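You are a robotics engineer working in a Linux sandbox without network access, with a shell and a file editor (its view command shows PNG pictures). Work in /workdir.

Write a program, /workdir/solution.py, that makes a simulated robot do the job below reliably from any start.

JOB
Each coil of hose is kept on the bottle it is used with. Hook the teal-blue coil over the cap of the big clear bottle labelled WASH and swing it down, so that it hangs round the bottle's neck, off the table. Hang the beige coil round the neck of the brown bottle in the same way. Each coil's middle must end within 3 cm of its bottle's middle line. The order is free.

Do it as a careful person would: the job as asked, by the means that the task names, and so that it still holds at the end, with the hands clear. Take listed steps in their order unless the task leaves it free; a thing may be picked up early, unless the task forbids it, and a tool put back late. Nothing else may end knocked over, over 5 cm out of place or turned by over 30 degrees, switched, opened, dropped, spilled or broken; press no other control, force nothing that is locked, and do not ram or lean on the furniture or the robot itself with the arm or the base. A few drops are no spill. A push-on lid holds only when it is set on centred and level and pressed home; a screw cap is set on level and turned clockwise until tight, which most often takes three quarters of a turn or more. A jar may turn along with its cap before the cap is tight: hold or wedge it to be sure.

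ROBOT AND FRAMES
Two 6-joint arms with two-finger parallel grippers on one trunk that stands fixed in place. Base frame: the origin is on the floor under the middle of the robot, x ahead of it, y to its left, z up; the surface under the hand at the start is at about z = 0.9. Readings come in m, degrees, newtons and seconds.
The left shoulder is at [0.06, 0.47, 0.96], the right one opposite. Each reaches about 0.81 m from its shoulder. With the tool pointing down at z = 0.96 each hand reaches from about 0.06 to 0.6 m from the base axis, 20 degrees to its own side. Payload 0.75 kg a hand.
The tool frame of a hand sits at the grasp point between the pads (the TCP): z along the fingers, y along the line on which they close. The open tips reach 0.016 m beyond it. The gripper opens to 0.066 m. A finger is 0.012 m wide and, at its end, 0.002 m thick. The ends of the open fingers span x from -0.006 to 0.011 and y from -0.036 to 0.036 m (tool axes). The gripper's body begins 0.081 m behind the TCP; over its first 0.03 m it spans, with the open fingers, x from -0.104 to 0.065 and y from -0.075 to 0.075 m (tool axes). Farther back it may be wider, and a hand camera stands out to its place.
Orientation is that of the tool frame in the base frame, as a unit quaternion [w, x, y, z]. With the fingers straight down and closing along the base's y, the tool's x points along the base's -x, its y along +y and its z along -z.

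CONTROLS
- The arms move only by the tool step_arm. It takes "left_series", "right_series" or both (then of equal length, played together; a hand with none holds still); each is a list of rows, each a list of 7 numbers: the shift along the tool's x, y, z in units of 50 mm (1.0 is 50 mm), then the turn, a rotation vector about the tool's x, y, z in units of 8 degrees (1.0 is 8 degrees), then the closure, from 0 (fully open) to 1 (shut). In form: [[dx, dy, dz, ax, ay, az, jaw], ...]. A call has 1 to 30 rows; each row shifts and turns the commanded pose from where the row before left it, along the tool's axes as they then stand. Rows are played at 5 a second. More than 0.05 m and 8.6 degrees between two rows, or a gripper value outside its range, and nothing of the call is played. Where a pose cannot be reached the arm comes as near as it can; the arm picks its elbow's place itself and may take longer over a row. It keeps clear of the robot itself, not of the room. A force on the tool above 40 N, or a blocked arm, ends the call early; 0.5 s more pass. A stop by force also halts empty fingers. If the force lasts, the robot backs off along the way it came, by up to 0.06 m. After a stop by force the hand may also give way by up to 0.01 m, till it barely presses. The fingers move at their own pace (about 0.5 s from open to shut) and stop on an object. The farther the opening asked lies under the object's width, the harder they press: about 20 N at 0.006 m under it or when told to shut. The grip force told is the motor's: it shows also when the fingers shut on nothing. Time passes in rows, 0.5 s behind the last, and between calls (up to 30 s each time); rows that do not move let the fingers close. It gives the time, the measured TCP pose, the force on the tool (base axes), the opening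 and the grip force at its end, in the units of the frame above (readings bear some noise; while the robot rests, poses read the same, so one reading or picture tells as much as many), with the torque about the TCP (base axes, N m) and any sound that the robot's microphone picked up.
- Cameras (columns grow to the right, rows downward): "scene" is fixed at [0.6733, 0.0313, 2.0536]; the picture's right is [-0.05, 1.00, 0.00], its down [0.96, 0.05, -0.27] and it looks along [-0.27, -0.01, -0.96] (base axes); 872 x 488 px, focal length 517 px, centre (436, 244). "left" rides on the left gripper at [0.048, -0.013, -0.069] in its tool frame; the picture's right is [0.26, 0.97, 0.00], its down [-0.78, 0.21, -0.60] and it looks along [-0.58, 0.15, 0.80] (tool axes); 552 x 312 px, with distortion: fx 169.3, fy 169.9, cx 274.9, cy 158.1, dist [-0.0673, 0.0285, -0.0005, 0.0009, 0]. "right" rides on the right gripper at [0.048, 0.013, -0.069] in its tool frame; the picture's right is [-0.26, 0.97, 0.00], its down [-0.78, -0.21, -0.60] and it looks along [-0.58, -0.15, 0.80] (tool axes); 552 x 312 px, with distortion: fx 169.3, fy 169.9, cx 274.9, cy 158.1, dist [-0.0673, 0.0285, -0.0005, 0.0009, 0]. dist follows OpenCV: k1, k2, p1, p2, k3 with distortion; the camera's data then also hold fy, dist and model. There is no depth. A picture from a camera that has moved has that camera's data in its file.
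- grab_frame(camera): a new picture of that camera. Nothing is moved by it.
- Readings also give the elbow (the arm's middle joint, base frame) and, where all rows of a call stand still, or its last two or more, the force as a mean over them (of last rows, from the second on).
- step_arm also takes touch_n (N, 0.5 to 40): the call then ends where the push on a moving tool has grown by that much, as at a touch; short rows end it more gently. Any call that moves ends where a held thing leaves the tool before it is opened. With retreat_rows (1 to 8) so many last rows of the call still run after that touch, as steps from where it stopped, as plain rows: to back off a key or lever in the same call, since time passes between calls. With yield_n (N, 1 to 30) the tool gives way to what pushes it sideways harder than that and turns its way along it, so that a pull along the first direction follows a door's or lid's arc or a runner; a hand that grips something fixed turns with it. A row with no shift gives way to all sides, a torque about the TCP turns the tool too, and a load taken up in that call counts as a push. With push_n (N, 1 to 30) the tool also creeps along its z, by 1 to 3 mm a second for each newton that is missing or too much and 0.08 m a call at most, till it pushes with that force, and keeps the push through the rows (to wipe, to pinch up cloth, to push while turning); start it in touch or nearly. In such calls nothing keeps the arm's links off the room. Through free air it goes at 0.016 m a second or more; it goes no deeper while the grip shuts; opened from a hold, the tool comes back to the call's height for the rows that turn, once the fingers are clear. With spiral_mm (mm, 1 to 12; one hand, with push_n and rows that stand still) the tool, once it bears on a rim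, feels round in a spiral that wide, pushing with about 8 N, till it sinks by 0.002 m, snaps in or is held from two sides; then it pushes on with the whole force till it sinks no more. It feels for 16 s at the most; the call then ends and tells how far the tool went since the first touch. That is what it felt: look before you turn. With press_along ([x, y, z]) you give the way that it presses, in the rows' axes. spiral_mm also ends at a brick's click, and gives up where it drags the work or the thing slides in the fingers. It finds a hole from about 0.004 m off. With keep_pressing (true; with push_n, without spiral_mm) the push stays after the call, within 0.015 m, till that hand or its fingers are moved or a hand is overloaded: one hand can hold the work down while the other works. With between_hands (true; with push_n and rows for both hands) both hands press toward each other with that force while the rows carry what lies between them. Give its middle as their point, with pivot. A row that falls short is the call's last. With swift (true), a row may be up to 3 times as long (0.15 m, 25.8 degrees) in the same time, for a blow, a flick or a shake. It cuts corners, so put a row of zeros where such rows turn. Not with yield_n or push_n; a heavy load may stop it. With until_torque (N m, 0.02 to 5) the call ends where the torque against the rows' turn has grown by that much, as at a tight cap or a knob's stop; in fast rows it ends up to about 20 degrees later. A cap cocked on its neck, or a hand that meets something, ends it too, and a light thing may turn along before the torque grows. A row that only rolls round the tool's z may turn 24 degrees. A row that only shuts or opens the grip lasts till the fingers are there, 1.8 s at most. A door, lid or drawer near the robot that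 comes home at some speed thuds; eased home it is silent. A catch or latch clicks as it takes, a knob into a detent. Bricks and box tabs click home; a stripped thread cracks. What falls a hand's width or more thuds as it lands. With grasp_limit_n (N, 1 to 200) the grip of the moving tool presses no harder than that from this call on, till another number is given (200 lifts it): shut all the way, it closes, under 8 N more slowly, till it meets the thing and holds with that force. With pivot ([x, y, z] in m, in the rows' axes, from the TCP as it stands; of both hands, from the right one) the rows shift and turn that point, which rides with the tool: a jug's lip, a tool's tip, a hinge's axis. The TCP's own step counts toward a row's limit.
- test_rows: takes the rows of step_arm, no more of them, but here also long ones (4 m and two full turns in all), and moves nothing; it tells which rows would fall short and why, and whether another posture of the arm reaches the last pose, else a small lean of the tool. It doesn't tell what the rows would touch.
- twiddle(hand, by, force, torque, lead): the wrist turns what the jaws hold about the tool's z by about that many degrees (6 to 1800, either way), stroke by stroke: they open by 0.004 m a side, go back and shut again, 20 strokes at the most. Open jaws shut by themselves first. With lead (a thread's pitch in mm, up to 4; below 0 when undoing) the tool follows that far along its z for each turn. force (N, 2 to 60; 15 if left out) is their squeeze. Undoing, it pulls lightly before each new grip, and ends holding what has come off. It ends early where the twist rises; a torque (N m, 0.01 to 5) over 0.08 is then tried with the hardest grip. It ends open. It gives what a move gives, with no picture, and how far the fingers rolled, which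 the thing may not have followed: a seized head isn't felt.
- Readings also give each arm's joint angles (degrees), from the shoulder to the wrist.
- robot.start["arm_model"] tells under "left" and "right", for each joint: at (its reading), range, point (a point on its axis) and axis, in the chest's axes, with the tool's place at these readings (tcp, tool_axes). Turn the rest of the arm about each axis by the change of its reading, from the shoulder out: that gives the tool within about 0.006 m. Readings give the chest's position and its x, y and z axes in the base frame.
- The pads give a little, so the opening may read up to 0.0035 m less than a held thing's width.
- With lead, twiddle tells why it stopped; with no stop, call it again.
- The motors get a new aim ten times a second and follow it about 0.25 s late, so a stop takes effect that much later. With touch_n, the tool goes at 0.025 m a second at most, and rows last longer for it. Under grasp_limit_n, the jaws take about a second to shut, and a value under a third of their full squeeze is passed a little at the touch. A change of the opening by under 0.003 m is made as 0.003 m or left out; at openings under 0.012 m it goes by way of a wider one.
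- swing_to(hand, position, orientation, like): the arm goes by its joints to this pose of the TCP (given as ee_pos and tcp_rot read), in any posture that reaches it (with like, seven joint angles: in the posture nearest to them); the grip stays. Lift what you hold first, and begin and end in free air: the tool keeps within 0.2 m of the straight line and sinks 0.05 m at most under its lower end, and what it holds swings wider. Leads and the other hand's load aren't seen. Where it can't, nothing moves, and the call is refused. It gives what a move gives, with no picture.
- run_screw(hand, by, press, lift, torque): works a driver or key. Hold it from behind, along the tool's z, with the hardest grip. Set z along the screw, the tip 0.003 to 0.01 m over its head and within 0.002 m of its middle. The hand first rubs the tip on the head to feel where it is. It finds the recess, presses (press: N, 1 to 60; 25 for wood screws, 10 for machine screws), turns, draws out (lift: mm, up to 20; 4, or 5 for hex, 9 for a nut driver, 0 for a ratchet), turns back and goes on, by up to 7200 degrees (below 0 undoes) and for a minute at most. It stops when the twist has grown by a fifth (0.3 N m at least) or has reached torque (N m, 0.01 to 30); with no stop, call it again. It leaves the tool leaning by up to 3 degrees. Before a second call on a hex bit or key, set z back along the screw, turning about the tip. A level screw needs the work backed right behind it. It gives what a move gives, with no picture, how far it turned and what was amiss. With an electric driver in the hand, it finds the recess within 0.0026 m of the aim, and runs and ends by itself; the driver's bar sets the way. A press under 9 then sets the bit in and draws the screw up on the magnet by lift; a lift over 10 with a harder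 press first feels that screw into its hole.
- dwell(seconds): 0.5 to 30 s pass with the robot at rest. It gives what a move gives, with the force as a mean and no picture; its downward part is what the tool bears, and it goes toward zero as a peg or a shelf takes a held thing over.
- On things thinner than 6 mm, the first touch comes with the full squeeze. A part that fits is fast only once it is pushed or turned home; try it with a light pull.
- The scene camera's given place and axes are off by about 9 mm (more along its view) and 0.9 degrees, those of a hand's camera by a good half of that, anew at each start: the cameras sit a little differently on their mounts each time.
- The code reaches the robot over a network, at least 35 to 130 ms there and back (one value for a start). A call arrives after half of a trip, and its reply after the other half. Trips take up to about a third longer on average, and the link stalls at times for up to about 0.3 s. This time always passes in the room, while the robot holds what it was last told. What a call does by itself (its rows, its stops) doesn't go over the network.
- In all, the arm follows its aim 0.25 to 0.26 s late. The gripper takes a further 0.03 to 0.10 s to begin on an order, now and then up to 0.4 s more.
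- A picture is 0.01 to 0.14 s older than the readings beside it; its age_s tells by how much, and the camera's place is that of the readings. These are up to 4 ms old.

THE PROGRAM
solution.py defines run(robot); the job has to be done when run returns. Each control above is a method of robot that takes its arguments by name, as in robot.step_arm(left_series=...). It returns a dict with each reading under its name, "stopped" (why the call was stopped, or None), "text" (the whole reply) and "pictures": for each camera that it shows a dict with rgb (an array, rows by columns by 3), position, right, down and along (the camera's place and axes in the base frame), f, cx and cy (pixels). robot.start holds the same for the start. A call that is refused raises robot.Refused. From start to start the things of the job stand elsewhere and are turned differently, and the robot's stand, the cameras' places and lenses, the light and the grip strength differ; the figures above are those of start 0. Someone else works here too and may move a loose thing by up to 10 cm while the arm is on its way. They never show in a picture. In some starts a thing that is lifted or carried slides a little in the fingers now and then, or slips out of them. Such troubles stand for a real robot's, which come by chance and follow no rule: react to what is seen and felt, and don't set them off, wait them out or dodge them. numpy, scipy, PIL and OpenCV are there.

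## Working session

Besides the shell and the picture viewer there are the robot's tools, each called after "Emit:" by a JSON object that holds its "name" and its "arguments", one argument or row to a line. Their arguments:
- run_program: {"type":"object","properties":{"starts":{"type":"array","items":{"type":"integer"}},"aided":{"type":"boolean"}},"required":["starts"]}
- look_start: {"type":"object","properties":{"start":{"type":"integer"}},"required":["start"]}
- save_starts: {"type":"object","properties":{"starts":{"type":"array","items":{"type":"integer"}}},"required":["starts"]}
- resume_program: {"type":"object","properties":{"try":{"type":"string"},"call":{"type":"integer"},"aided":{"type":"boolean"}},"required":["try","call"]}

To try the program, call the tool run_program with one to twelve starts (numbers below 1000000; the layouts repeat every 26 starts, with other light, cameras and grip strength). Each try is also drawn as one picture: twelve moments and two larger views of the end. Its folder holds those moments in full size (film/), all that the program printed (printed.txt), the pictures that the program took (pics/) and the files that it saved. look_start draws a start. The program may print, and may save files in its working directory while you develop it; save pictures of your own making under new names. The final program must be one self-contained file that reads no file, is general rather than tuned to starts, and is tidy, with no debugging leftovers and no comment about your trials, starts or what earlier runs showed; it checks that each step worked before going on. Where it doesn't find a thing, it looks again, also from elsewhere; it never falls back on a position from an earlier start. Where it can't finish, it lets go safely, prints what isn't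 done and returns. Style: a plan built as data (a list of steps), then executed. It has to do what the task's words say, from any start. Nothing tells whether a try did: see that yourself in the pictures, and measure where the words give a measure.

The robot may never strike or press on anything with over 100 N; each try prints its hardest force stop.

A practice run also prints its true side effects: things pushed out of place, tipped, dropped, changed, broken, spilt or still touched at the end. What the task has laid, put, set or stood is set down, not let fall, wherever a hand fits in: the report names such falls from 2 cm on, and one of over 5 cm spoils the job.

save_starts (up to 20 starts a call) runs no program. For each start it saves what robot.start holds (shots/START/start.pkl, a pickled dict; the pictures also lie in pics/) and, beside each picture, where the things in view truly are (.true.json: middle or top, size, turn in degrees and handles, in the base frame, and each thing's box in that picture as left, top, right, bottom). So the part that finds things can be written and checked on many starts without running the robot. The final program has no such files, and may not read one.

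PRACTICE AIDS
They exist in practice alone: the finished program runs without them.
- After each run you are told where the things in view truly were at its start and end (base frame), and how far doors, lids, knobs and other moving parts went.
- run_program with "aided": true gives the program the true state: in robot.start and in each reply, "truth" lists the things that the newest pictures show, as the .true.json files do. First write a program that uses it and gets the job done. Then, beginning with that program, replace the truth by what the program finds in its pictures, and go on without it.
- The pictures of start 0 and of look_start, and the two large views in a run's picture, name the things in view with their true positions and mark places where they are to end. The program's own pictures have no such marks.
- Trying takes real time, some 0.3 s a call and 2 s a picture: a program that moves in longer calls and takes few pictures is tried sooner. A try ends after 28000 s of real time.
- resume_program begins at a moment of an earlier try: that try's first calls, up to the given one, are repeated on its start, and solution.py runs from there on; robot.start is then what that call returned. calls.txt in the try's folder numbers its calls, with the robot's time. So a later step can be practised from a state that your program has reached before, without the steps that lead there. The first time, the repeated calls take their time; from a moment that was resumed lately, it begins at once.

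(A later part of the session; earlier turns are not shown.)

Emit:
{"name": "run_program", "arguments": {
  "starts": [3024,3025,4100,4203,4306,4409,4512,4615,4718,4821,4924,5027]
}}

```text
start 3024: the program ran to its end; ended at 122 s after 82 calls; force stops 0; side effects: none; picture: runs/034_start3024/film.png
truly, at the start (base frame, m): tied hose coil middle [0.524, 0.097, 0.913], turned -45.0 degrees; media bottle middle [0.314, 0.094, 1.004], turned 51.0 degrees; tied hose coil middle [0.444, -0.265, 0.913], turned -8.0 degrees; reagent bottle middle [0.353, -0.088, 1.01], turned 34.0 degrees; beaker middle [0.564, 0.372, 0.94], turned -150.0 degrees; bottle cap middle [0.314, 0.094, 1.099], turned 51.0 degrees; record sheet middle [0.425, 0.725, 0.9], its own corners [[0.522, 0.879, 0.9], [0.312, 0.868, 0.9], [0.328, 0.571, 0.9], [0.538, 0.582, 0.9]], 100% lying open; bottle cap middle [0.352, -0.088, 1.113], turned 34.0 degrees; note sheet middle [0.62, -0.42, 0.9], its own corners [[0.51, -0.354, 0.9], [0.52, -0.501, 0.9], [0.73, -0.486, 0.9], [0.72, -0.339, 0.9]], 100% lying open; retort stand middle [0.624, 0.402, 1.022], turned -90.0 degrees; upper stand clamp middle [0.704, 0.395, 1.075], slid to -0.0 (shut 0.0, open 0.06); pen middle [0.4, 0.791, 0.906], turned -170.0 degrees; paper towel middle [0.631, 0.578, 0.922], its own corners [[0.578, 0.538, 0.9], [0.584, 0.51, 0.947], [0.691, 0.631, 0.942], [0.686, 0.645, 0.908]], 24% lying open; sample cup middle [0.655, 0.525, 0.923], turned -90.0 degrees; lower stand clamp middle [0.704, 0.395, 1.025], slid to -0.0 (shut -0.07, open 0.01)
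truly, at the end (base frame, m): tied hose coil middle [0.3, 0.095, 1.048], turned -35.0 degrees; media bottle middle [0.314, 0.094, 1.004], turned 51.0 degrees; tied hose coil middle [0.338, -0.089, 1.057], turned -59.0 degrees; reagent bottle middle [0.352, -0.089, 1.01], turned 34.0 degrees; beaker middle [0.564, 0.372, 0.94], turned -150.0 degrees; record sheet middle [0.425, 0.725, 0.9], its own corners [[0.522, 0.879, 0.9], [0.312, 0.868, 0.9], [0.328, 0.571, 0.9], [0.538, 0.582, 0.9]], 100% lying open; bottle cap middle [0.314, 0.094, 1.099], turned 51.0 degrees; bottle cap middle [0.351, -0.089, 1.113], turned 34.0 degrees; retort stand middle [0.624, 0.402, 1.022], turned -90.0 degrees; note sheet middle [0.62, -0.42, 0.9], its own corners [[0.51, -0.354, 0.9], [0.52, -0.501, 0.9], [0.73, -0.486, 0.9], [0.72, -0.339, 0.9]], 100% lying open; paper towel middle [0.631, 0.578, 0.922], its own corners [[0.578, 0.538, 0.9], [0.584, 0.51, 0.947], [0.691, 0.631, 0.942], [0.686, 0.645, 0.908]], 24% lying open; upper stand clamp middle [0.704, 0.395, 1.075], slid to -0.0 (shut 0.0, open 0.06); sample cup middle [0.655, 0.525, 0.923], turned -90.0 degrees; lower stand clamp middle [0.704, 0.395, 1.025], slid to -0.0 (shut -0.07, open 0.01)
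truly, parts that move: upper stand clamp slides from 0 (shut) to 60 (open) mm: -0 at the start, -0 to -0 on the way, -0 at the end; lower stand clamp slides from -70 (shut) to 10 (open) mm: -0 at the start, -0 to -0 on the way, -0 at the end; coater valve turns from 0 (shut) to 180 (open) degrees: 180 at the start, 180 to 180 on the way, 180 at the end; evaporator valve turns from 0 (shut) to 180 (open) degrees: 180 at the start, 180 to 180 on the way, 180 at the end; purge valve turns from 0 (shut) to 180 (open) degrees: 180 at the start, 180 to 180 on the way, 180 at the end
Done: the teal-blue coil hangs on the WASH bottle, 14 mm from its middle line.
Done: the beige coil hangs on the brown bottle, 13 mm from its middle line.

start 3025: the program ran to its end; ended at 133 s after 88 calls; force stops 0; side effects: none; picture: runs/034_start3025/film.png
truly, at the start (base frame, m): tied hose coil middle [0.51, 0.14, 0.913], turned -90.0 degrees; media bottle middle [0.364, 0.118, 1.004], turned -119.0 degrees; tied hose coil middle [0.419, -0.279, 0.913], turned -31.0 degrees; reagent bottle middle [0.31, -0.108, 1.01], turned -126.0 degrees; record sheet middle [0.425, 0.675, 0.9], its own corners [[0.522, 0.829, 0.9], [0.312, 0.818, 0.9], [0.328, 0.521, 0.9], [0.538, 0.532, 0.9]], 100% lying open; bottle cap middle [0.364, 0.118, 1.099], turned -119.0 degrees; bottle cap middle [0.31, -0.107, 1.113], turned -126.0 degrees; beaker middle [0.564, 0.322, 0.94], turned -150.0 degrees; pen middle [0.4, 0.741, 0.906], turned -170.0 degrees; note sheet middle [0.62, -0.47, 0.9], its own corners [[0.51, -0.404, 0.9], [0.52, -0.551, 0.9], [0.73, -0.536, 0.9], [0.72, -0.389, 0.9]], 100% lying open; paper towel middle [0.631, 0.528, 0.922], its own corners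 [[0.578, 0.488, 0.9], [0.584, 0.46, 0.947], [0.691, 0.581, 0.942], [0.686, 0.595, 0.908]], 24% lying open; sample cup middle [0.655, 0.475, 0.923], turned -90.0 degrees; retort stand middle [0.624, 0.352, 1.022], turned -90.0 degrees; upper stand clamp middle [0.704, 0.345, 1.075], slid to -0.0 (shut 0.0, open 0.06); funnel cap middle [0.642, 0.585, 0.909], turned -90.0 degrees; lower stand clamp middle [0.704, 0.345, 1.025], slid to -0.0 (shut -0.07, open 0.01)
truly, at the end (base frame, m): tied hose coil middle [0.379, 0.119, 1.048], turned -118.0 degrees; media bottle middle [0.365, 0.118, 1.004], turned -119.0 degrees; tied hose coil middle [0.325, -0.11, 1.057], turned 10.0 degrees; reagent bottle middle [0.31, -0.108, 1.01], turned -126.0 degrees; record sheet middle [0.425, 0.675, 0.9], its own corners [[0.522, 0.829, 0.9], [0.312, 0.818, 0.9], [0.328, 0.521, 0.9], [0.538, 0.532, 0.9]], 100% lying open; bottle cap middle [0.365, 0.118, 1.099], turned -119.0 degrees; bottle cap middle [0.31, -0.107, 1.113], turned -126.0 degrees; beaker middle [0.564, 0.322, 0.94], turned -150.0 degrees; pen middle [0.4, 0.741, 0.906], turned -170.0 degrees; note sheet middle [0.62, -0.47, 0.9], its own corners [[0.51, -0.404, 0.9], [0.52, -0.551, 0.9], [0.73, -0.536, 0.9], [0.72, -0.389, 0.9]], 100% lying open; paper towel middle [0.631, 0.528, 0.922], its own corners [[0.578, 0.488, 0.9], [0.584, 0.46, 0.947], [0.691, 0.581, 0.942], [0.686, 0.595, 0.908]], 24% lying open; retort stand middle [0.624, 0.352, 1.022], turned -90.0 degrees; sample cup middle [0.655, 0.475, 0.923], turned -90.0 degrees; upper stand clamp middle [0.704, 0.345, 1.075], slid to -0.0 (shut 0.0, open 0.06); funnel cap middle [0.642, 0.585, 0.909], turned -90.0 degrees; lower stand clamp middle [0.704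, 0.345, 1.025], slid to -0.0 (shut -0.07, open 0.01)
truly, parts that move: upper stand clamp slides from 0 (shut) to 60 (open) mm: -0 at the start, -0 to -0 on the way, -0 at the end; lower stand clamp slides from -70 (shut) to 10 (open) mm: -0 at the start, -0 to -0 on the way, -0 at the end; evaporator valve turns from 0 (shut) to 180 (open) degrees: 180 at the start, 180 to 180 on the way, 180 at the end; purge valve turns from 0 (shut) to 180 (open) degrees: 180 at the start, 180 to 180 on the way, 180 at the end; coater valve turns from 0 (shut) to 180 (open) degrees: 180 at the start, 180 to 180 on the way, 180 at the end
Done: the teal-blue coil hangs on the WASH bottle, 14 mm from its middle line.
Done: the beige coil hangs on the brown bottle, 13 mm from its middle line.

start 4100: the program ran to its end; ended at 124 s after 80 calls; force stops 0; side effects: none; picture: runs/034_start4100/film.png
truly, at the start (base frame, m): tied hose coil middle [0.514, 0.073, 0.913], turned -100.0 degrees; media bottle middle [0.352, 0.099, 1.004], turned -75.0 degrees; tied hose coil middle [0.375, -0.214, 0.913], turned -63.0 degrees; reagent bottle middle [0.37, -0.07, 1.01], turned -90.0 degrees; beaker middle [0.564, 0.372, 0.94], turned -150.0 degrees; bottle cap middle [0.352, 0.099, 1.099], turned -75.0 degrees; record sheet middle [0.425, 0.725, 0.9], its own corners [[0.522, 0.879, 0.9], [0.312, 0.868, 0.9], [0.328, 0.571, 0.9], [0.538, 0.582, 0.9]], 100% lying open; bottle cap middle [0.37, -0.069, 1.113], turned -90.0 degrees; note sheet middle [0.62, -0.42, 0.9], its own corners [[0.51, -0.354, 0.9], [0.52, -0.501, 0.9], [0.73, -0.486, 0.9], [0.72, -0.339, 0.9]], 100% lying open; retort stand middle [0.624, 0.402, 1.022], turned -90.0 degrees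; upper stand clamp middle [0.704, 0.395, 1.075], slid to -0.0 (shut 0.0, open 0.06); pen middle [0.4, 0.791, 0.906], turned -170.0 degrees; paper towel middle [0.631, 0.578, 0.922], its own corners [[0.578, 0.538, 0.9], [0.584, 0.51, 0.947], [0.691, 0.631, 0.942], [0.686, 0.645, 0.908]], 24% lying open; sample cup middle [0.655, 0.525, 0.923], turned -90.0 degrees; lower stand clamp middle [0.704, 0.395, 1.025], slid to -0.0 (shut -0.07, open 0.01)
truly, at the end (base frame, m): tied hose coil middle [0.339, 0.095, 1.045], turned -62.0 degrees; media bottle middle [0.352, 0.099, 1.004], turned -75.0 degrees; tied hose coil middle [0.381, -0.077, 1.057], turned -134.0 degrees; reagent bottle middle [0.37, -0.07, 1.01], turned -90.0 degrees; beaker middle [0.564, 0.372, 0.94], turned -150.0 degrees; bottle cap middle [0.352, 0.099, 1.099], turned -75.0 degrees; record sheet middle [0.425, 0.725, 0.9], its own corners [[0.522, 0.879, 0.9], [0.312, 0.868, 0.9], [0.328, 0.571, 0.9], [0.538, 0.582, 0.9]], 100% lying open; bottle cap middle [0.37, -0.069, 1.113], turned -90.0 degrees; note sheet middle [0.62, -0.42, 0.9], its own corners [[0.51, -0.354, 0.9], [0.52, -0.501, 0.9], [0.73, -0.486, 0.9], [0.72, -0.339, 0.9]], 100% lying open; retort stand middle [0.624, 0.402, 1.022], turned -90.0 degrees; pen middle [0.4, 0.791, 0.906], turned -170.0 degrees; upper stand clamp middle [0.704, 0.395, 1.075], slid to -0.0 (shut 0.0, open 0.06); paper towel middle [0.631, 0.578, 0.922], its own corners [[0.578, 0.538, 0.9], [0.584, 0.51, 0.947], [0.691, 0.631, 0.942], [0.686, 0.645, 0.908]], 24% lying open; sample cup middle [0.655, 0.525, 0.923], turned -90.0 degrees; lower stand clamp middle [0.704, 0.395, 1.025], slid to -0.0 (shut -0.07, open 0.01)
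truly, parts that move: upper stand clamp slides from 0 (shut) to 60 (open) mm: -0 at the start, -0 to -0 on the way, -0 at the end; lower stand clamp slides from -70 (shut) to 10 (open) mm: -0 at the start, -0 to -0 on the way, -0 at the end; evaporator valve turns from 0 (shut) to 180 (open) degrees: 180 at the start, 180 to 180 on the way, 180 at the end; purge valve turns from 0 (shut) to 180 (open) degrees: 180 at the start, 180 to 180 on the way, 180 at the end; coater valve turns from 0 (shut) to 180 (open) degrees: 180 at the start, 180 to 180 on the way, 180 at the end
Done: the teal-blue coil hangs on the WASH bottle, 16 mm from its middle line.
Done: the beige coil hangs on the brown bottle, 12 mm from its middle line.

start 4203: the program ran to its end; ended at 146 s after 95 calls; force stops 0; side effects: none; picture: runs/034_start4203/film.png
truly, at the start (base frame, m): tied hose coil middle [0.565, -0.037, 0.913], turned 50.0 degrees; media bottle middle [0.376, 0.017, 1.004], turned -167.0 degrees; tied hose coil middle [0.55, -0.27, 0.913], turned -90.0 degrees; reagent bottle middle [0.394, -0.271, 1.01], turned -53.0 degrees; bottle cap middle [0.394, -0.27, 1.113], turned -53.0 degrees; record sheet middle [0.475, 0.625, 0.9], its own corners [[0.572, 0.779, 0.9], [0.362, 0.768, 0.9], [0.378, 0.471, 0.9], [0.588, 0.482, 0.9]], 100% lying open; pen middle [0.45, 0.691, 0.906], turned -170.0 degrees; beaker middle [0.614, 0.272, 0.94], turned -150.0 degrees; paper towel middle [0.681, 0.478, 0.922], its own corners [[0.628, 0.438, 0.9], [0.634, 0.41, 0.947], [0.741, 0.531, 0.942], [0.736, 0.545, 0.908]], 24% lying open
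truly, at the end (base frame, m): tied hose coil middle [0.389, 0.001, 1.045], turned 74.0 degrees; media bottle middle [0.38, 0.012, 1.004], turned -170.0 degrees; tied hose coil middle [0.407, -0.271, 1.057], turned -33.0 degrees; reagent bottle middle [0.395, -0.27, 1.01], turned -53.0 degrees; bottle cap middle [0.395, -0.269, 1.113], turned -53.0 degrees; record sheet middle [0.475, 0.625, 0.9], its own corners [[0.572, 0.779, 0.9], [0.362, 0.768, 0.9], [0.378, 0.471, 0.9], [0.588, 0.482, 0.9]], 100% lying open; pen middle [0.45, 0.691, 0.906], turned -170.0 degrees; beaker middle [0.614, 0.272, 0.94], turned -150.0 degrees; paper towel middle [0.681, 0.478, 0.922], its own corners [[0.628, 0.438, 0.9], [0.634, 0.41, 0.947], [0.741, 0.531, 0.942], [0.736, 0.545, 0.908]], 24% lying open
truly, parts that move: coater valve turns from 0 (shut) to 180 (open) degrees: 180 at the start, 180 to 180 on the way, 180 at the end; evaporator valve turns from 0 (shut) to 180 (open) degrees: 180 at the start, 180 to 180 on the way, 180 at the end; purge valve turns from 0 (shut) to 180 (open) degrees: 180 at the start, 180 to 180 on the way, 180 at the end
Done: the teal-blue coil hangs on the WASH bottle, 13 mm from its middle line.
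Done: the beige coil hangs on the brown bottle, 10 mm from its middle line.

start 4306: the program ran to its end; ended at 127 s after 83 calls; force stops 0; side effects: none; picture: runs/034_start4306/film.png
truly, at the start (base frame, m): tied hose coil middle [0.612, 0.183, 0.913], turned -41.0 degrees; media bottle middle [0.348, 0.135, 1.004], turned 32.0 degrees; tied hose coil middle [0.357, -0.211, 0.913], turned 140.0 degrees; reagent bottle middle [0.318, -0.04, 1.01], turned 118.0 degrees; bottle cap middle [0.348, 0.135, 1.099], turned 32.0 degrees; beaker middle [0.564, 0.372, 0.94], turned -150.0 degrees; record sheet middle [0.425, 0.725, 0.9], its own corners [[0.522, 0.879, 0.9], [0.312, 0.868, 0.9], [0.328, 0.571, 0.9], [0.538, 0.582, 0.9]], 100% lying open; note sheet middle [0.62, -0.42, 0.9], its own corners [[0.51, -0.354, 0.9], [0.52, -0.501, 0.9], [0.73, -0.486, 0.9], [0.72, -0.339, 0.9]], 100% lying open; retort stand middle [0.624, 0.402, 1.022], turned -90.0 degrees; pen middle [0.4, 0.791, 0.906], turned -170.0 degrees; upper stand clamp middle [0.704, 0.395, 1.075], slid to -0.0 (shut 0.0, open 0.06); paper towel middle [0.631, 0.578, 0.922], its own corners [[0.578, 0.538, 0.9], [0.584, 0.51, 0.947], [0.691, 0.631, 0.942], [0.686, 0.645, 0.908]], 24% lying open; sample cup middle [0.655, 0.525, 0.923], turned -90.0 degrees; bottle cap middle [0.318, -0.041, 1.113], turned 118.0 degrees; lower stand clamp middle [0.704, 0.395, 1.025], slid to -0.0 (shut -0.07, open 0.01)
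truly, at the end (base frame, m): tied hose coil middle [0.341, 0.129, 1.051], turned -61.0 degrees; media bottle middle [0.348, 0.135, 1.004], turned 32.0 degrees; tied hose coil middle [0.306, -0.045, 1.058], turned 94.0 degrees; reagent bottle middle [0.318, -0.04, 1.01], turned 117.0 degrees; bottle cap middle [0.348, 0.135, 1.099], turned 32.0 degrees; beaker middle [0.564, 0.372, 0.94], turned -150.0 degrees; record sheet middle [0.425, 0.725, 0.9], its own corners [[0.522, 0.879, 0.9], [0.312, 0.868, 0.9], [0.328, 0.571, 0.9], [0.538, 0.582, 0.9]], 100% lying open; note sheet middle [0.62, -0.42, 0.9], its own corners [[0.51, -0.354, 0.9], [0.52, -0.501, 0.9], [0.73, -0.486, 0.9], [0.72, -0.339, 0.9]], 100% lying open; retort stand middle [0.624, 0.402, 1.022], turned -90.0 degrees; pen middle [0.4, 0.791, 0.906], turned -170.0 degrees; upper stand clamp middle [0.704, 0.395, 1.075], slid to -0.0 (shut 0.0, open 0.06); paper towel middle [0.631, 0.578, 0.922], its own corners [[0.578, 0.538, 0.9], [0.584, 0.51, 0.947], [0.691, 0.631, 0.942], [0.686, 0.645, 0.908]], 24% lying open; sample cup middle [0.655, 0.525, 0.923], turned -90.0 degrees; bottle cap middle [0.318, -0.041, 1.113], turned 117.0 degrees; lower stand clamp middle [0.704, 0.395, 1.025], slid to -0.0 (shut -0.07, open 0.01)
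truly, parts that move: upper stand clamp slides from 0 (shut) to 60 (open) mm: -0 at the start, -0 to -0 on the way, -0 at the end; lower stand clamp slides from -70 (shut) to 10 (open) mm: -0 at the start, -0 to -0 on the way, -0 at the end; coater valve turns from 0 (shut) to 180 (open) degrees: 180 at the start, 180 to 180 on the way, 180 at the end; evaporator valve turns from 0 (shut) to 180 (open) degrees: 180 at the start, 180 to 180 on the way, 180 at the end; purge valve turns from 0 (shut) to 180 (open) degrees: 180 at the start, 180 to 180 on the way, 180 at the end
Done: the teal-blue coil hangs on the WASH bottle, 13 mm from its middle line.
Done: the beige coil hangs on the brown bottle, 11 mm from its middle line.

start 4409: the program ran to its end; ended at 146 s after 103 calls; force stops 0; side effects: none; picture: runs/034_start4409/film.png
truly, at the start (base frame, m): tied hose coil middle [0.63, 0.138, 0.913], turned -6.0 degrees; media bottle middle [0.459, 0.033, 1.004], turned 30.0 degrees; tied hose coil middle [0.464, -0.316, 0.913], turned -33.0 degrees; reagent bottle middle [0.458, -0.141, 1.01], turned -11.0 degrees; bottle cap middle [0.457, -0.141, 1.113], turned -11.0 degrees; record sheet middle [0.475, 0.675, 0.9], its own corners [[0.572, 0.829, 0.9], [0.362, 0.818, 0.9], [0.378, 0.521, 0.9], [0.588, 0.532, 0.9]], 100% lying open; pen middle [0.45, 0.741, 0.906], turned -170.0 degrees; beaker middle [0.614, 0.322, 0.94], turned -150.0 degrees
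truly, at the end (base frame, m): tied hose coil middle [0.467, 0.049, 1.044], turned -34.0 degrees; media bottle middle [0.461, 0.036, 1.004], turned 30.0 degrees; tied hose coil middle [0.472, -0.147, 1.056], turned -77.0 degrees; reagent bottle middle [0.458, -0.141, 1.01], turned -11.0 degrees; bottle cap middle [0.457, -0.141, 1.113], turned -11.0 degrees; record sheet middle [0.475, 0.675, 0.9], its own corners [[0.572, 0.829, 0.9], [0.362, 0.818, 0.9], [0.378, 0.521, 0.9], [0.588, 0.532, 0.9]], 100% lying open; pen middle [0.45, 0.741, 0.906], turned -170.0 degrees; beaker middle [0.614, 0.322, 0.94], turned -150.0 degrees
truly, parts that move: coater valve turns from 0 (shut) to 180 (open) degrees: 180 at the start, 180 to 180 on the way, 180 at the end; evaporator valve turns from 0 (shut) to 180 (open) degrees: 180 at the start, 180 to 180 on the way, 180 at the end; purge valve turns from 0 (shut) to 180 (open) degrees: 180 at the start, 180 to 180 on the way, 180 at the end; upper stand clamp slides from 0 (shut) to 60 (open) mm: -0 at the start, -0 to -0 on the way, -0 at the end; lower stand clamp slides from -70 (shut) to 10 (open) mm: -0 at the start, -0 to -0 on the way, -0 at the end
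Done: the teal-blue coil hangs on the WASH bottle, 14 mm from its middle line.
Done: the beige coil hangs on the brown bottle, 12 mm from its middle line.

start 4512: the program ran to its end; ended at 122 s after 86 calls; force stops 0; side effects: none; picture: runs/034_start4512/film.png
truly, at the start (base frame, m): tied hose coil middle [0.566, 0.132, 0.913], turned -173.0 degrees; media bottle middle [0.375, 0.159, 1.004], turned -178.0 degrees; tied hose coil middle [0.469, -0.238, 0.913], turned 150.0 degrees; reagent bottle middle [0.478, -0.036, 1.01], turned 29.0 degrees; bottle cap middle [0.375, 0.159, 1.099], turned -178.0 degrees; beaker middle [0.614, 0.372, 0.94], turned -150.0 degrees; record sheet middle [0.475, 0.725, 0.9], its own corners [[0.572, 0.879, 0.9], [0.362, 0.868, 0.9], [0.378, 0.571, 0.9], [0.588, 0.582, 0.9]], 100% lying open; pen middle [0.45, 0.791, 0.906], turned -170.0 degrees
truly, at the end (base frame, m): tied hose coil middle [0.363, 0.155, 1.045], turned -150.0 degrees; media bottle middle [0.376, 0.158, 1.004], turned -179.0 degrees; tied hose coil middle [0.462, -0.033, 1.057], turned 97.0 degrees; reagent bottle middle [0.478, -0.036, 1.01], turned 29.0 degrees; bottle cap middle [0.376, 0.158, 1.099], turned -179.0 degrees; beaker middle [0.614, 0.372, 0.94], turned -150.0 degrees; record sheet middle [0.475, 0.725, 0.9], its own corners [[0.572, 0.879, 0.9], [0.362, 0.868, 0.9], [0.378, 0.571, 0.9], [0.588, 0.582, 0.9]], 100% lying open; pen middle [0.45, 0.791, 0.906], turned -170.0 degrees
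truly, parts that move: evaporator valve turns from 0 (shut) to 180 (open) degrees: 180 at the start, 180 to 180 on the way, 180 at the end; coater valve turns from 0 (shut) to 180 (open) degrees: 180 at the start, 180 to 180 on the way, 180 at the end; purge valve turns from 0 (shut) to 180 (open) degrees: 180 at the start, 180 to 180 on the way, 180 at the end; upper stand clamp slides from 0 (shut) to 60 (open) mm: -0 at the start, -0 to -0 on the way, -0 at the end; lower stand clamp slides from -70 (shut) to 10 (open) mm: -0 at the start, -0 to -0 on the way, -0 at the end
Done: the teal-blue coil hangs on the WASH bottle, 14 mm from its middle line.
Done: the beige coil hangs on the brown bottle, 16 mm from its middle line.

start 4615: the program ran to its end; ended at 127 s after 83 calls; force stops 0; side effects: none; picture: runs/034_start4615/film.png
truly, at the start (base frame, m): tied hose coil middle [0.557, 0.148, 0.913], turned 8.0 degrees; media bottle middle [0.315, 0.204, 1.004], turned -29.0 degrees; tied hose coil middle [0.476, -0.236, 0.913], turned -151.0 degrees; reagent bottle middle [0.317, -0.075, 1.01], turned 179.0 degrees; bottle cap middle [0.315, 0.204, 1.099], turned -29.0 degrees; beaker middle [0.564, 0.372, 0.94], turned -150.0 degrees; record sheet middle [0.425, 0.725, 0.9], its own corners [[0.522, 0.879, 0.9], [0.312, 0.868, 0.9], [0.328, 0.571, 0.9], [0.538, 0.582, 0.9]], 100% lying open; bottle cap middle [0.318, -0.075, 1.113], turned 179.0 degrees; note sheet middle [0.62, -0.42, 0.9], its own corners [[0.51, -0.354, 0.9], [0.52, -0.501, 0.9], [0.73, -0.486, 0.9], [0.72, -0.339, 0.9]], 100% lying open; retort stand middle [0.624, 0.402, 1.022], turned -90.0 degrees; upper stand clamp middle [0.704, 0.395, 1.075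], slid to -0.0 (shut 0.0, open 0.06); pen middle [0.4, 0.791, 0.906], turned -170.0 degrees; paper towel middle [0.631, 0.578, 0.922], its own corners [[0.578, 0.538, 0.9], [0.584, 0.51, 0.947], [0.691, 0.631, 0.942], [0.686, 0.645, 0.908]], 24% lying open; sample cup middle [0.655, 0.525, 0.923], turned -90.0 degrees; lower stand clamp middle [0.704, 0.395, 1.025], slid to -0.0 (shut -0.07, open 0.01)
truly, at the end (base frame, m): tied hose coil middle [0.303, 0.202, 1.047], turned 4.0 degrees; media bottle middle [0.315, 0.204, 1.004], turned -29.0 degrees; tied hose coil middle [0.331, -0.073, 1.056], turned -115.0 degrees; reagent bottle middle [0.317, -0.075, 1.01], turned 178.0 degrees; bottle cap middle [0.315, 0.204, 1.099], turned -29.0 degrees; beaker middle [0.564, 0.372, 0.94], turned -150.0 degrees; record sheet middle [0.425, 0.725, 0.9], its own corners [[0.522, 0.879, 0.9], [0.312, 0.868, 0.9], [0.328, 0.571, 0.9], [0.538, 0.582, 0.9]], 100% lying open; bottle cap middle [0.318, -0.075, 1.113], turned 178.0 degrees; note sheet middle [0.62, -0.42, 0.9], its own corners [[0.51, -0.354, 0.9], [0.52, -0.501, 0.9], [0.73, -0.486, 0.9], [0.72, -0.339, 0.9]], 100% lying open; retort stand middle [0.624, 0.402, 1.022], turned -90.0 degrees; upper stand clamp middle [0.704, 0.395, 1.075], slid to -0.0 (shut 0.0, open 0.06); paper towel middle [0.631, 0.578, 0.922], its own corners [[0.578, 0.538, 0.9], [0.584, 0.51, 0.947], [0.691, 0.631, 0.942], [0.686, 0.645, 0.908]], 24% lying open; sample cup middle [0.655, 0.525, 0.923], turned -90.0 degrees; lower stand clamp middle [0.704, 0.395, 1.025], slid to -0.0 (shut -0.07, open 0.01)
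truly, parts that move: upper stand clamp slides from 0 (shut) to 60 (open) mm: -0 at the start, -0 to -0 on the way, -0 at the end; lower stand clamp slides from -70 (shut) to 10 (open) mm: -0 at the start, -0 to -0 on the way, -0 at the end; purge valve turns from 0 (shut) to 180 (open) degrees: 180 at the start, 180 to 180 on the way, 180 at the end; evaporator valve turns from 0 (shut) to 180 (open) degrees: 180 at the start, 180 to 180 on the way, 180 at the end; coater valve turns from 0 (shut) to 180 (open) degrees: 180 at the start, 180 to 180 on the way, 180 at the end
Done: the teal-blue coil hangs on the WASH bottle, 13 mm from its middle line.
Done: the beige coil hangs on the brown bottle, 15 mm from its middle line.

start 4718: the program ran to its end; ended at 120 s after 77 calls; force stops 0; side effects: none; picture: runs/034_start4718/film.png
truly, at the start (base frame, m): tied hose coil middle [0.522, 0.278, 0.913], turned -173.0 degrees; media bottle middle [0.407, 0.125, 1.004], turned -44.0 degrees; tied hose coil middle [0.524, -0.199, 0.913], turned -180.0 degrees; reagent bottle middle [0.441, -0.051, 1.01], turned 6.0 degrees; bottle cap middle [0.407, 0.125, 1.099], turned -44.0 degrees; record sheet middle [0.525, 0.725, 0.9], its own corners [[0.622, 0.879, 0.9], [0.412, 0.868, 0.9], [0.428, 0.571, 0.9], [0.638, 0.582, 0.9]], 100% lying open; beaker middle [0.664, 0.372, 0.94], turned -150.0 degrees; bottle cap middle [0.44, -0.051, 1.113], turned 6.0 degrees
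truly, at the end (base frame, m): tied hose coil middle [0.39, 0.121, 1.048], turned -126.0 degrees; media bottle middle [0.404, 0.125, 1.004], turned -44.0 degrees; tied hose coil middle [0.426, -0.051, 1.057], turned -159.0 degrees; reagent bottle middle [0.441, -0.051, 1.01], turned 6.0 degrees; bottle cap middle [0.404, 0.125, 1.099], turned -44.0 degrees; record sheet middle [0.525, 0.725, 0.9], its own corners [[0.622, 0.879, 0.9], [0.412, 0.868, 0.9], [0.428, 0.571, 0.9], [0.638, 0.582, 0.9]], 100% lying open; beaker middle [0.664, 0.372, 0.94], turned -150.0 degrees; bottle cap middle [0.44, -0.051, 1.113], turned 6.0 degrees
truly, parts that move: purge valve turns from 0 (shut) to 180 (open) degrees: 180 at the start, 180 to 180 on the way, 180 at the end; evaporator valve turns from 0 (shut) to 180 (open) degrees: 180 at the start, 180 to 180 on the way, 180 at the end; upper stand clamp slides from 0 (shut) to 60 (open) mm: -0 at the start, -0 to -0 on the way, -0 at the end; lower stand clamp slides from -70 (shut) to 10 (open) mm: -0 at the start, -0 to -0 on the way, -0 at the end; coater valve turns from 0 (shut) to 180 (open) degrees: 180 at the start, 180 to 180 on the way, 180 at the end
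Done: the teal-blue coil hangs on the WASH bottle, 14 mm from its middle line.
Done: the beige coil hangs on the brown bottle, 13 mm from its middle line.

start 4821: the program ran to its end; ended at 141 s after 91 calls; force stops 0; side effects: none; picture: runs/034_start4821/film.png
truly, at the start (base frame, m): tied hose coil middle [0.651, 0.192, 0.913], turned 175.0 degrees; media bottle middle [0.502, 0.292, 1.004], turned -152.0 degrees; tied hose coil middle [0.58, -0.164, 0.913], turned 97.0 degrees; reagent bottle middle [0.441, 0.012, 1.01], turned -2.0 degrees; bottle cap middle [0.502, 0.292, 1.099], turned -152.0 degrees; beaker middle [0.664, 0.472, 0.94], turned -150.0 degrees
truly, at the end (base frame, m): tied hose coil middle [0.505, 0.279, 1.045], turned -170.0 degrees; media bottle middle [0.502, 0.292, 1.004], turned -152.0 degrees; tied hose coil middle [0.444, 0.0, 1.057], turned 130.0 degrees; reagent bottle middle [0.441, 0.012, 1.01], turned -2.0 degrees; bottle cap middle [0.502, 0.292, 1.099], turned -152.0 degrees
truly, parts that move: coater valve turns from 0 (shut) to 180 (open) degrees: 180 at the start, 180 to 180 on the way, 180 at the end; purge valve turns from 0 (shut) to 180 (open) degrees: 180 at the start, 180 to 180 on the way, 180 at the end; evaporator valve turns from 0 (shut) to 180 (open) degrees: 180 at the start, 180 to 180 on the way, 180 at the end; lower stand clamp slides from -70 (shut) to 10 (open) mm: -0 at the start, -0 to -0 on the way, -0 at the end
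Done: the teal-blue coil hangs on the WASH bottle, 13 mm from its middle line.
Done: the beige coil hangs on the brown bottle, 12 mm from its middle line.

start 4924: the program ran to its end; ended at 132 s after 84 calls; force stops 0; side effects: none; picture: runs/034_start4924/film.png
truly, at the start (base frame, m): tied hose coil middle [0.604, 0.156, 0.913], turned -178.0 degrees; media bottle middle [0.301, 0.162, 1.004], turned 109.0 degrees; tied hose coil middle [0.42, -0.26, 0.913], turned -50.0 degrees; reagent bottle middle [0.375, -0.1, 1.01], turned 90.0 degrees; bottle cap middle [0.301, 0.162, 1.099], turned 109.0 degrees; beaker middle [0.564, 0.372, 0.94], turned -150.0 degrees; bottle cap middle [0.375, -0.101, 1.113], turned 90.0 degrees; record sheet middle [0.425, 0.725, 0.9], its own corners [[0.522, 0.879, 0.9], [0.312, 0.868, 0.9], [0.328, 0.571, 0.9], [0.538, 0.582, 0.9]], 100% lying open; note sheet middle [0.62, -0.42, 0.9], its own corners [[0.51, -0.354, 0.9], [0.52, -0.501, 0.9], [0.73, -0.486, 0.9], [0.72, -0.339, 0.9]], 100% lying open; retort stand middle [0.624, 0.402, 1.022], turned -90.0 degrees; upper stand clamp middle [0.704, 0.395, 1.075], slid to -0.0 (shut 0.0, open 0.06); paper towel middle [0.631, 0.578, 0.922], its own corners [[0.578, 0.538, 0.9], [0.584, 0.51, 0.947], [0.691, 0.631, 0.942], [0.686, 0.645, 0.908]], 24% lying open; pen middle [0.4, 0.791, 0.906], turned -170.0 degrees; lower stand clamp middle [0.704, 0.395, 1.025], slid to -0.0 (shut -0.07, open 0.01); sample cup middle [0.655, 0.525, 0.923], turned -90.0 degrees
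truly, at the end (base frame, m): tied hose coil middle [0.289, 0.169, 1.044], turned 131.0 degrees; media bottle middle [0.301, 0.163, 1.004], turned 110.0 degrees; tied hose coil middle [0.39, -0.105, 1.056], turned -106.0 degrees; reagent bottle middle [0.376, -0.1, 1.01], turned 90.0 degrees; bottle cap middle [0.301, 0.163, 1.099], turned 110.0 degrees; beaker middle [0.564, 0.372, 0.94], turned -150.0 degrees; bottle cap middle [0.376, -0.101, 1.113], turned 90.0 degrees; record sheet middle [0.425, 0.725, 0.9], its own corners [[0.522, 0.879, 0.9], [0.312, 0.868, 0.9], [0.328, 0.571, 0.9], [0.538, 0.582, 0.9]], 100% lying open; note sheet middle [0.62, -0.42, 0.9], its own corners [[0.51, -0.354, 0.9], [0.52, -0.501, 0.9], [0.73, -0.486, 0.9], [0.72, -0.339, 0.9]], 100% lying open; retort stand middle [0.624, 0.402, 1.022], turned -90.0 degrees; upper stand clamp middle [0.704, 0.395, 1.075], slid to -0.0 (shut 0.0, open 0.06); paper towel middle [0.631, 0.578, 0.922], its own corners [[0.578, 0.538, 0.9], [0.584, 0.51, 0.947], [0.691, 0.631, 0.942], [0.686, 0.645, 0.908]], 24% lying open; lower stand clamp middle [0.704, 0.395, 1.025], slid to -0.0 (shut -0.07, open 0.01); sample cup middle [0.655, 0.525, 0.923], turned -90.0 degrees
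truly, parts that move: upper stand clamp slides from 0 (shut) to 60 (open) mm: -0 at the start, -0 to -0 on the way, -0 at the end; lower stand clamp slides from -70 (shut) to 10 (open) mm: -0 at the start, -0 to -0 on the way, -0 at the end; evaporator valve turns from 0 (shut) to 180 (open) degrees: 180 at the start, 180 to 180 on the way, 180 at the end; coater valve turns from 0 (shut) to 180 (open) degrees: 180 at the start, 180 to 180 on the way, 180 at the end; purge valve turns from 0 (shut) to 180 (open) degrees: 180 at the start, 180 to 180 on the way, 180 at the end; gas panel regulator turns from 0 (shut) to 270 (open) degrees: 0 at the start, 0 to 0 on the way, 0 at the end
Done: the teal-blue coil hangs on the WASH bottle, 12 mm from its middle line.
Done: the beige coil hangs on the brown bottle, 16 mm from its middle line.

start 5027: the program ran to its end; ended at 139 s after 89 calls; force stops 0; side effects: none; picture: runs/034_start5027/film.png
truly, at the start (base frame, m): tied hose coil middle [0.51, 0.14, 0.913], turned -90.0 degrees; media bottle middle [0.364, 0.118, 1.004], turned -119.0 degrees; tied hose coil middle [0.419, -0.279, 0.913], turned -31.0 degrees; reagent bottle middle [0.31, -0.108, 1.01], turned -126.0 degrees; record sheet middle [0.425, 0.675, 0.9], its own corners [[0.522, 0.829, 0.9], [0.312, 0.818, 0.9], [0.328, 0.521, 0.9], [0.538, 0.532, 0.9]], 100% lying open; bottle cap middle [0.364, 0.118, 1.099], turned -119.0 degrees; bottle cap middle [0.31, -0.107, 1.113], turned -126.0 degrees; beaker middle [0.564, 0.322, 0.94], turned -150.0 degrees; pen middle [0.4, 0.741, 0.906], turned -170.0 degrees; note sheet middle [0.62, -0.47, 0.9], its own corners [[0.51, -0.404, 0.9], [0.52, -0.551, 0.9], [0.73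, -0.536, 0.9], [0.72, -0.389, 0.9]], 100% lying open; paper towel middle [0.631, 0.528, 0.922], its own corners [[0.578, 0.488, 0.9], [0.584, 0.46, 0.947], [0.691, 0.581, 0.942], [0.686, 0.595, 0.908]], 24% lying open; sample cup middle [0.655, 0.475, 0.923], turned -90.0 degrees; retort stand middle [0.624, 0.352, 1.022], turned -90.0 degrees; upper stand clamp middle [0.704, 0.345, 1.075], slid to -0.0 (shut 0.0, open 0.06); funnel cap middle [0.642, 0.585, 0.909], turned -90.0 degrees; lower stand clamp middle [0.704, 0.345, 1.025], slid to -0.0 (shut -0.07, open 0.01)
truly, at the end (base frame, m): tied hose coil middle [0.379, 0.117, 1.048], turned -121.0 degrees; media bottle middle [0.364, 0.118, 1.004], turned -119.0 degrees; tied hose coil middle [0.324, -0.109, 1.057], turned 11.0 degrees; reagent bottle middle [0.31, -0.108, 1.01], turned -126.0 degrees; record sheet middle [0.425, 0.675, 0.9], its own corners [[0.522, 0.829, 0.9], [0.312, 0.818, 0.9], [0.328, 0.521, 0.9], [0.538, 0.532, 0.9]], 100% lying open; bottle cap middle [0.31, -0.107, 1.113], turned -126.0 degrees; bottle cap middle [0.364, 0.118, 1.099], turned -119.0 degrees; beaker middle [0.564, 0.322, 0.94], turned -150.0 degrees; note sheet middle [0.62, -0.47, 0.9], its own corners [[0.51, -0.404, 0.9], [0.52, -0.551, 0.9], [0.73, -0.536, 0.9], [0.72, -0.389, 0.9]], 100% lying open; paper towel middle [0.631, 0.528, 0.922], its own corners [[0.578, 0.488, 0.9], [0.584, 0.46, 0.947], [0.691, 0.581, 0.942], [0.686, 0.595, 0.908]], 24% lying open; sample cup middle [0.655, 0.475, 0.923], turned -90.0 degrees; retort stand middle [0.624, 0.352, 1.022], turned -90.0 degrees; upper stand clamp middle [0.704, 0.345, 1.075], slid to -0.0 (shut 0.0, open 0.06); lower stand clamp middle [0.704, 0.345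, 1.025], slid to -0.0 (shut -0.07, open 0.01)
truly, parts that move: upper stand clamp slides from 0 (shut) to 60 (open) mm: -0 at the start, -0 to -0 on the way, -0 at the end; lower stand clamp slides from -70 (shut) to 10 (open) mm: -0 at the start, -0 to -0 on the way, -0 at the end; evaporator valve turns from 0 (shut) to 180 (open) degrees: 180 at the start, 180 to 180 on the way, 180 at the end; coater valve turns from 0 (shut) to 180 (open) degrees: 180 at the start, 180 to 180 on the way, 180 at the end
Done: the teal-blue coil hangs on the WASH bottle, 16 mm from its middle line.
Done: the beige coil hangs on the brown bottle, 14 mm from its middle line.
```

```bash
cd /workdir && md5sum solution.py && sed -n 1,40p solution.py && echo ---- && grep -n -i -E "open\(|pickle|truth|imwrite|imread|\bstart ?[0-9]|trial|debug|TODO|earlier run|os\.|sys\.|time\.sleep|np\.load|np\.save" solution.py; echo ---- ; grep -n "print(" solution.py; echo ----; grep -n "#" solution.py | cut -c1-170
```

```text
6eb5dffd847b14f9986074a30c8a4f55  solution.py
"""Hang each coil of hose round the neck of its bottle.

The scene camera finds the things. A hand's camera measures the coil before it is taken and as it
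sits in the fingers; the scene camera then lines the held coil up with the cap. The hands' cameras
stand in for it wherever it does not show a thing.
Lengths are in metres and angles in radians; places are in the base frame unless named otherwise.
"""
from collections import Counter
from contextlib import suppress
from copy import copy
from dataclasses import dataclass, field, replace
from functools import cache
from itertools import dropwhile, product

import cv2
import numpy as np
from scipy.interpolate import make_interp_spline
from scipy.ndimage import map_coordinates, maximum_position
from scipy.optimize import minimize
from scipy.spatial.transform import Rotation

DEG = np.pi / 180
UP = np.array([0.0, 0.0, 1.0])
BENCH_Z = 0.9


class Setback(Exception):
    """A step did not work out; the task it belongs to has to be taken up again."""


# ---------------------------------------------------------------- geometry

def unit(v):
    return v / np.maximum(np.linalg.norm(v, axis=-1, keepdims=True), 1e-12)


def length(v):
    return float(np.linalg.norm(v))


----
595:    """One arm with its gripper and camera. Tool poses are best guesses of the truth: the readings,
----
1478:            print(f"{step.action.__name__}: {setback}")
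1493:            print(f"Done: the {coil.name} hangs on the {bottle.name}, {1000 * offset:.0f} mm from its middle line.")
1495:            print(f"Not done: the {coil.name} does not hang on the {bottle.name}.")
----
31:# ---------------------------------------------------------------- geometry
182:# ---------------------------------------------------------------- the things
220:    likeness: callable      # how much a pixel is of it
221:    contrast: tuple         # the channel mix that drops at its edges
222:    pale: bool = False      # whether it burns out to white in a bright picture
233:    parts: tuple            # each a surface with its colour, from the lowest up
234:    distance: callable      # from points in its own frame to its skin
235:    marks: np.ndarray       # points on its top part that a camera has to see to measure it
236:    rest: float             # height of its frame when it is on the bench
237:    seen_at: float = 0.0    # height of its coloured patch in its own frame
239:    ledge: float = 0.0      # height of a hung coil's high side, which lies on its shoulder by the neck
263:COIL_REST = 0.013       # height of a coil's middle on the bench
264:LEDGE_RADIUS = 0.035    # from a bottle's middle line to a hung coil's high side
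277:# ---------------------------------------------------------------- seeing
279:SURE = 0.42     # score from which a sighting counts
280:CLEAN = 0.8     # support from which there is no need to search on
302:        r, g, b = cv2.split(self.rgb)   # where blue is burnt out, white has no hue and blue is bluer than it looks
424:    support: float      # share of the outline in view that lies on edges of the picture
425:    shown: float        # share of the outline that is in view
524:# ---------------------------------------------------------------- the arm
530:JOINT_SPARE = 6 * DEG                                          # how far past these a joint can still go
531:JOINT_LAG = np.array([0.25, 0.6, 0.35, 0.2, 0.2, 0.2]) * DEG    # how far friction keeps a joint behind its aim
533:WALL_WIDTHS = (0.004, 0.03)                                    # openings that mean a coil's wall is held
535:# A finger's sections in the tool frame: z, least and greatest x, inner and outer face from the pad.
540:# The rest of the hand as balls: x, y, z and radius.
548:# The arm as balls: the share of the way from wrist (0) over elbow (1) to shoulder (2), and radius.
605:        self.load = None    # the coil in the hand
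606:        self.held = None    # its pose in the tool frame, with its x axis toward the fingers
759:# ---------------------------------------------------------------- the room
765:PINCH = np.array([0.003, 0.0, 0.006])    # where the pads meet a coil's wall, in the tool frame
767:OPEN_DEPTH = 0.6                         # beyond this, and beyond the job's things, fittings overhang the bench
769:DAZZLING = 0.25                          # share of pure white from which a scene picture cannot place things
771:MOVED = 0.025                            # a change of place that is more than the cameras' disagreement
772:CENTRED = 0.03                           # how far a hung coil's middle may be from its bottle's middle line
804:        self.poses = {}                  # where each was last seen; it stays an obstacle there
805:        self.lost = {*COILS, *BOTTLES}   # those that have to be looked for
806:        self.unseen = set(self.lost)     # those that no camera has shown yet
807:        self.overseen = set()            # those that the scene camera has seen where they now are
808:        self.in_view = set()             # those that it saw in its last picture
811:        self.scene_turn = np.eye(3)      # what makes the scene camera agree with the arm
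812:        self.aimed = False               # whether its last picture has renewed that
813:        self.front = np.inf              # least x at which things have been put
814:        self.back = 0.0                  # and greatest
815:        self.mishaps = []                # tool poses at which a step has failed
1002:# ---------------------------------------------------------------- choosing poses and paths
1005:TIP_GAP = 0.003     # between the fingertips and the bench at a grasp
1006:HOVER = 0.05        # height over the grasp from which the hand goes straight down
1007:LIFT = 0.025        # and to which it lifts the coil straight up
1009:# Grips as side, pitch and splay. Only with the hand's camera uppermost does it see a held coil well.
1085:    tool: Pose      # in the coil's frame
1086:    held: Pose      # how the coil will sit in the hand once the pads have squared it
1223:# ---------------------------------------------------------------- the job
1225:LOOKOUTS = np.array([(15, 0, 70, 0, 85, 0), (55, 0, 70, 0, 85, 0), (45, -8, 76, 0, 108, 0)]) * DEG  # of the right arm
1236:        self.gauged = set()     # the bottles that an empty hand's camera has measured
1239:        self.tries_left = 0     # at hanging the coil in its present grip
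```

```bash
cd /workdir && python - <<'E'
import cv2, numpy as np, glob
ims=[]
for s in [3024, 3025, 4100, 4203, 4306, 4409, 4512, 4615, 4718, 4821, 4924, 5027]:
    f=sorted(glob.glob(f'runs/034_start{s}/film/11_*.png'))
    im=cv2.imread(f[0]); im=cv2.resize(im,(480,int(480*im.shape[0]/im.shape[1])))
    cv2.putText(im,str(s),(5,20),0,0.7,(0,0,255),2); ims.append(im)
cv2.imwrite('tmp/end_3024.png',np.vstack([np.hstack(ims[i:i+4]) for i in range(0,12,4)]))
E
grep -L "Not done" runs/03[234]_start*/printed.txt | wc -l; grep -v "^Done" runs/03[234]_start*/printed.txt; md5sum solution.py
```

```text
36
runs/033_start3014/printed.txt:hook: the right arm cannot reach the next pose
runs/033_start3016/printed.txt:lift: the teal-blue coil has to be laid in a better place and taken anew
runs/033_start3022/printed.txt:lift: the beige coil does not show in the hand
6eb5dffd847b14f9986074a30c8a4f55  solution.py
```

View /workdir/tmp/end_3024.png

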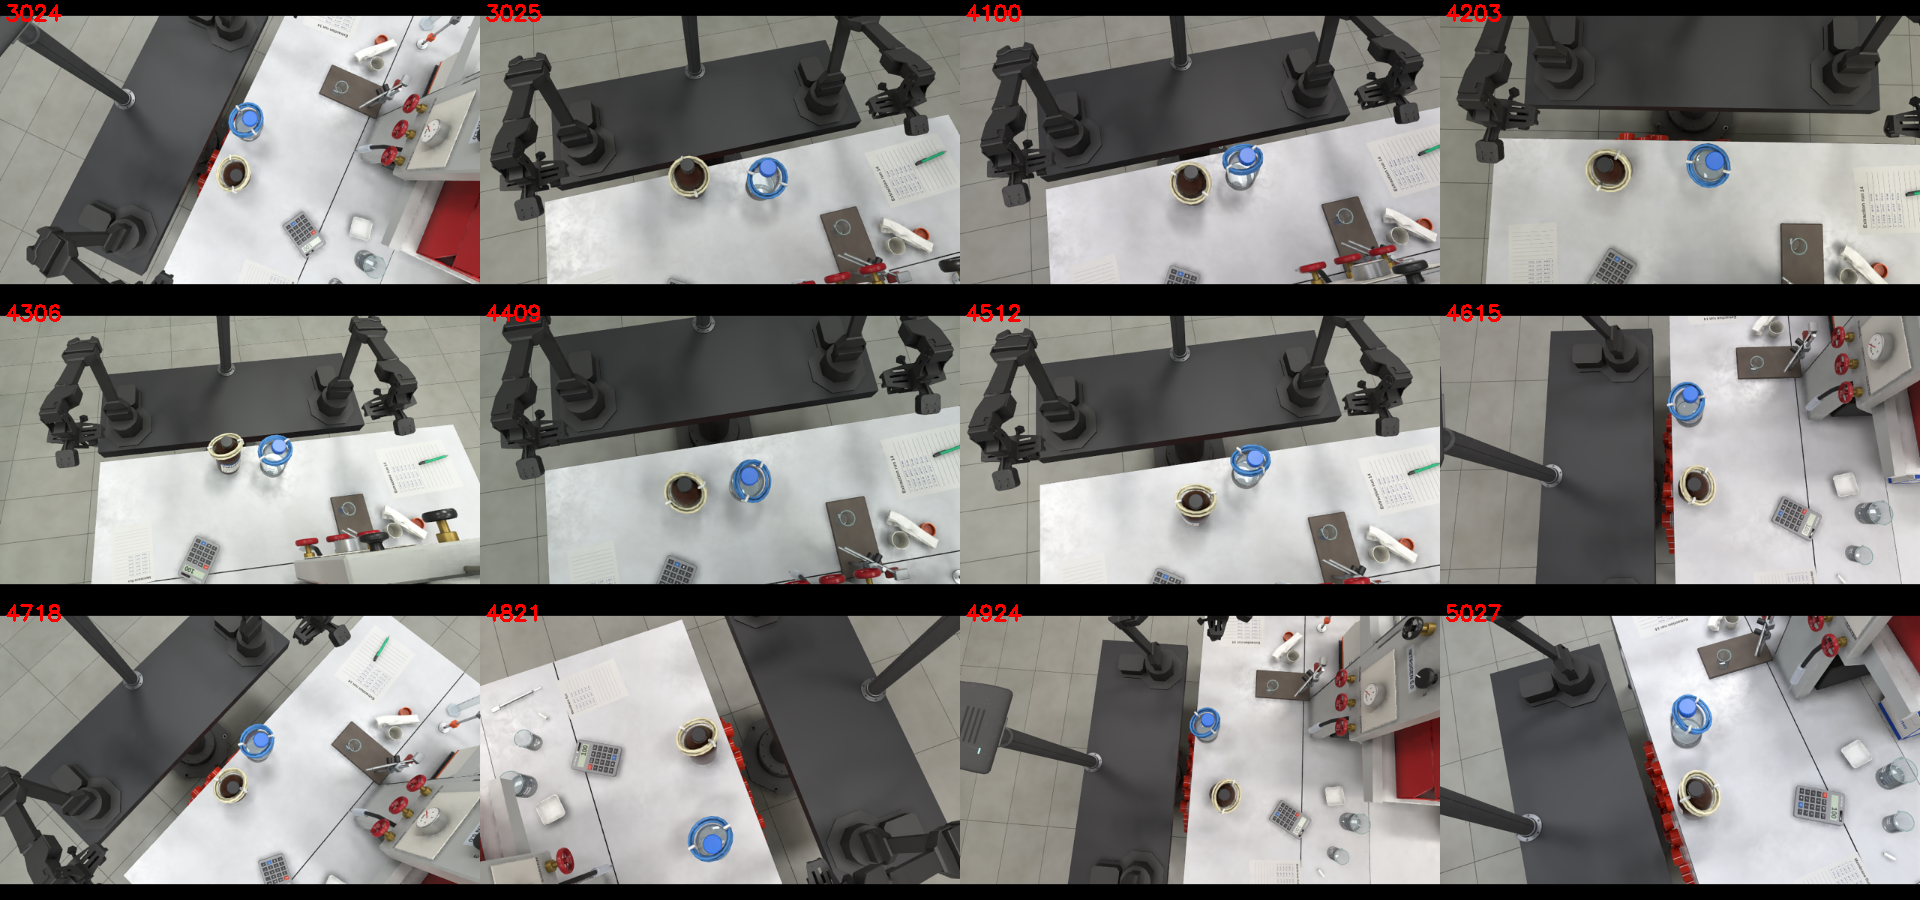

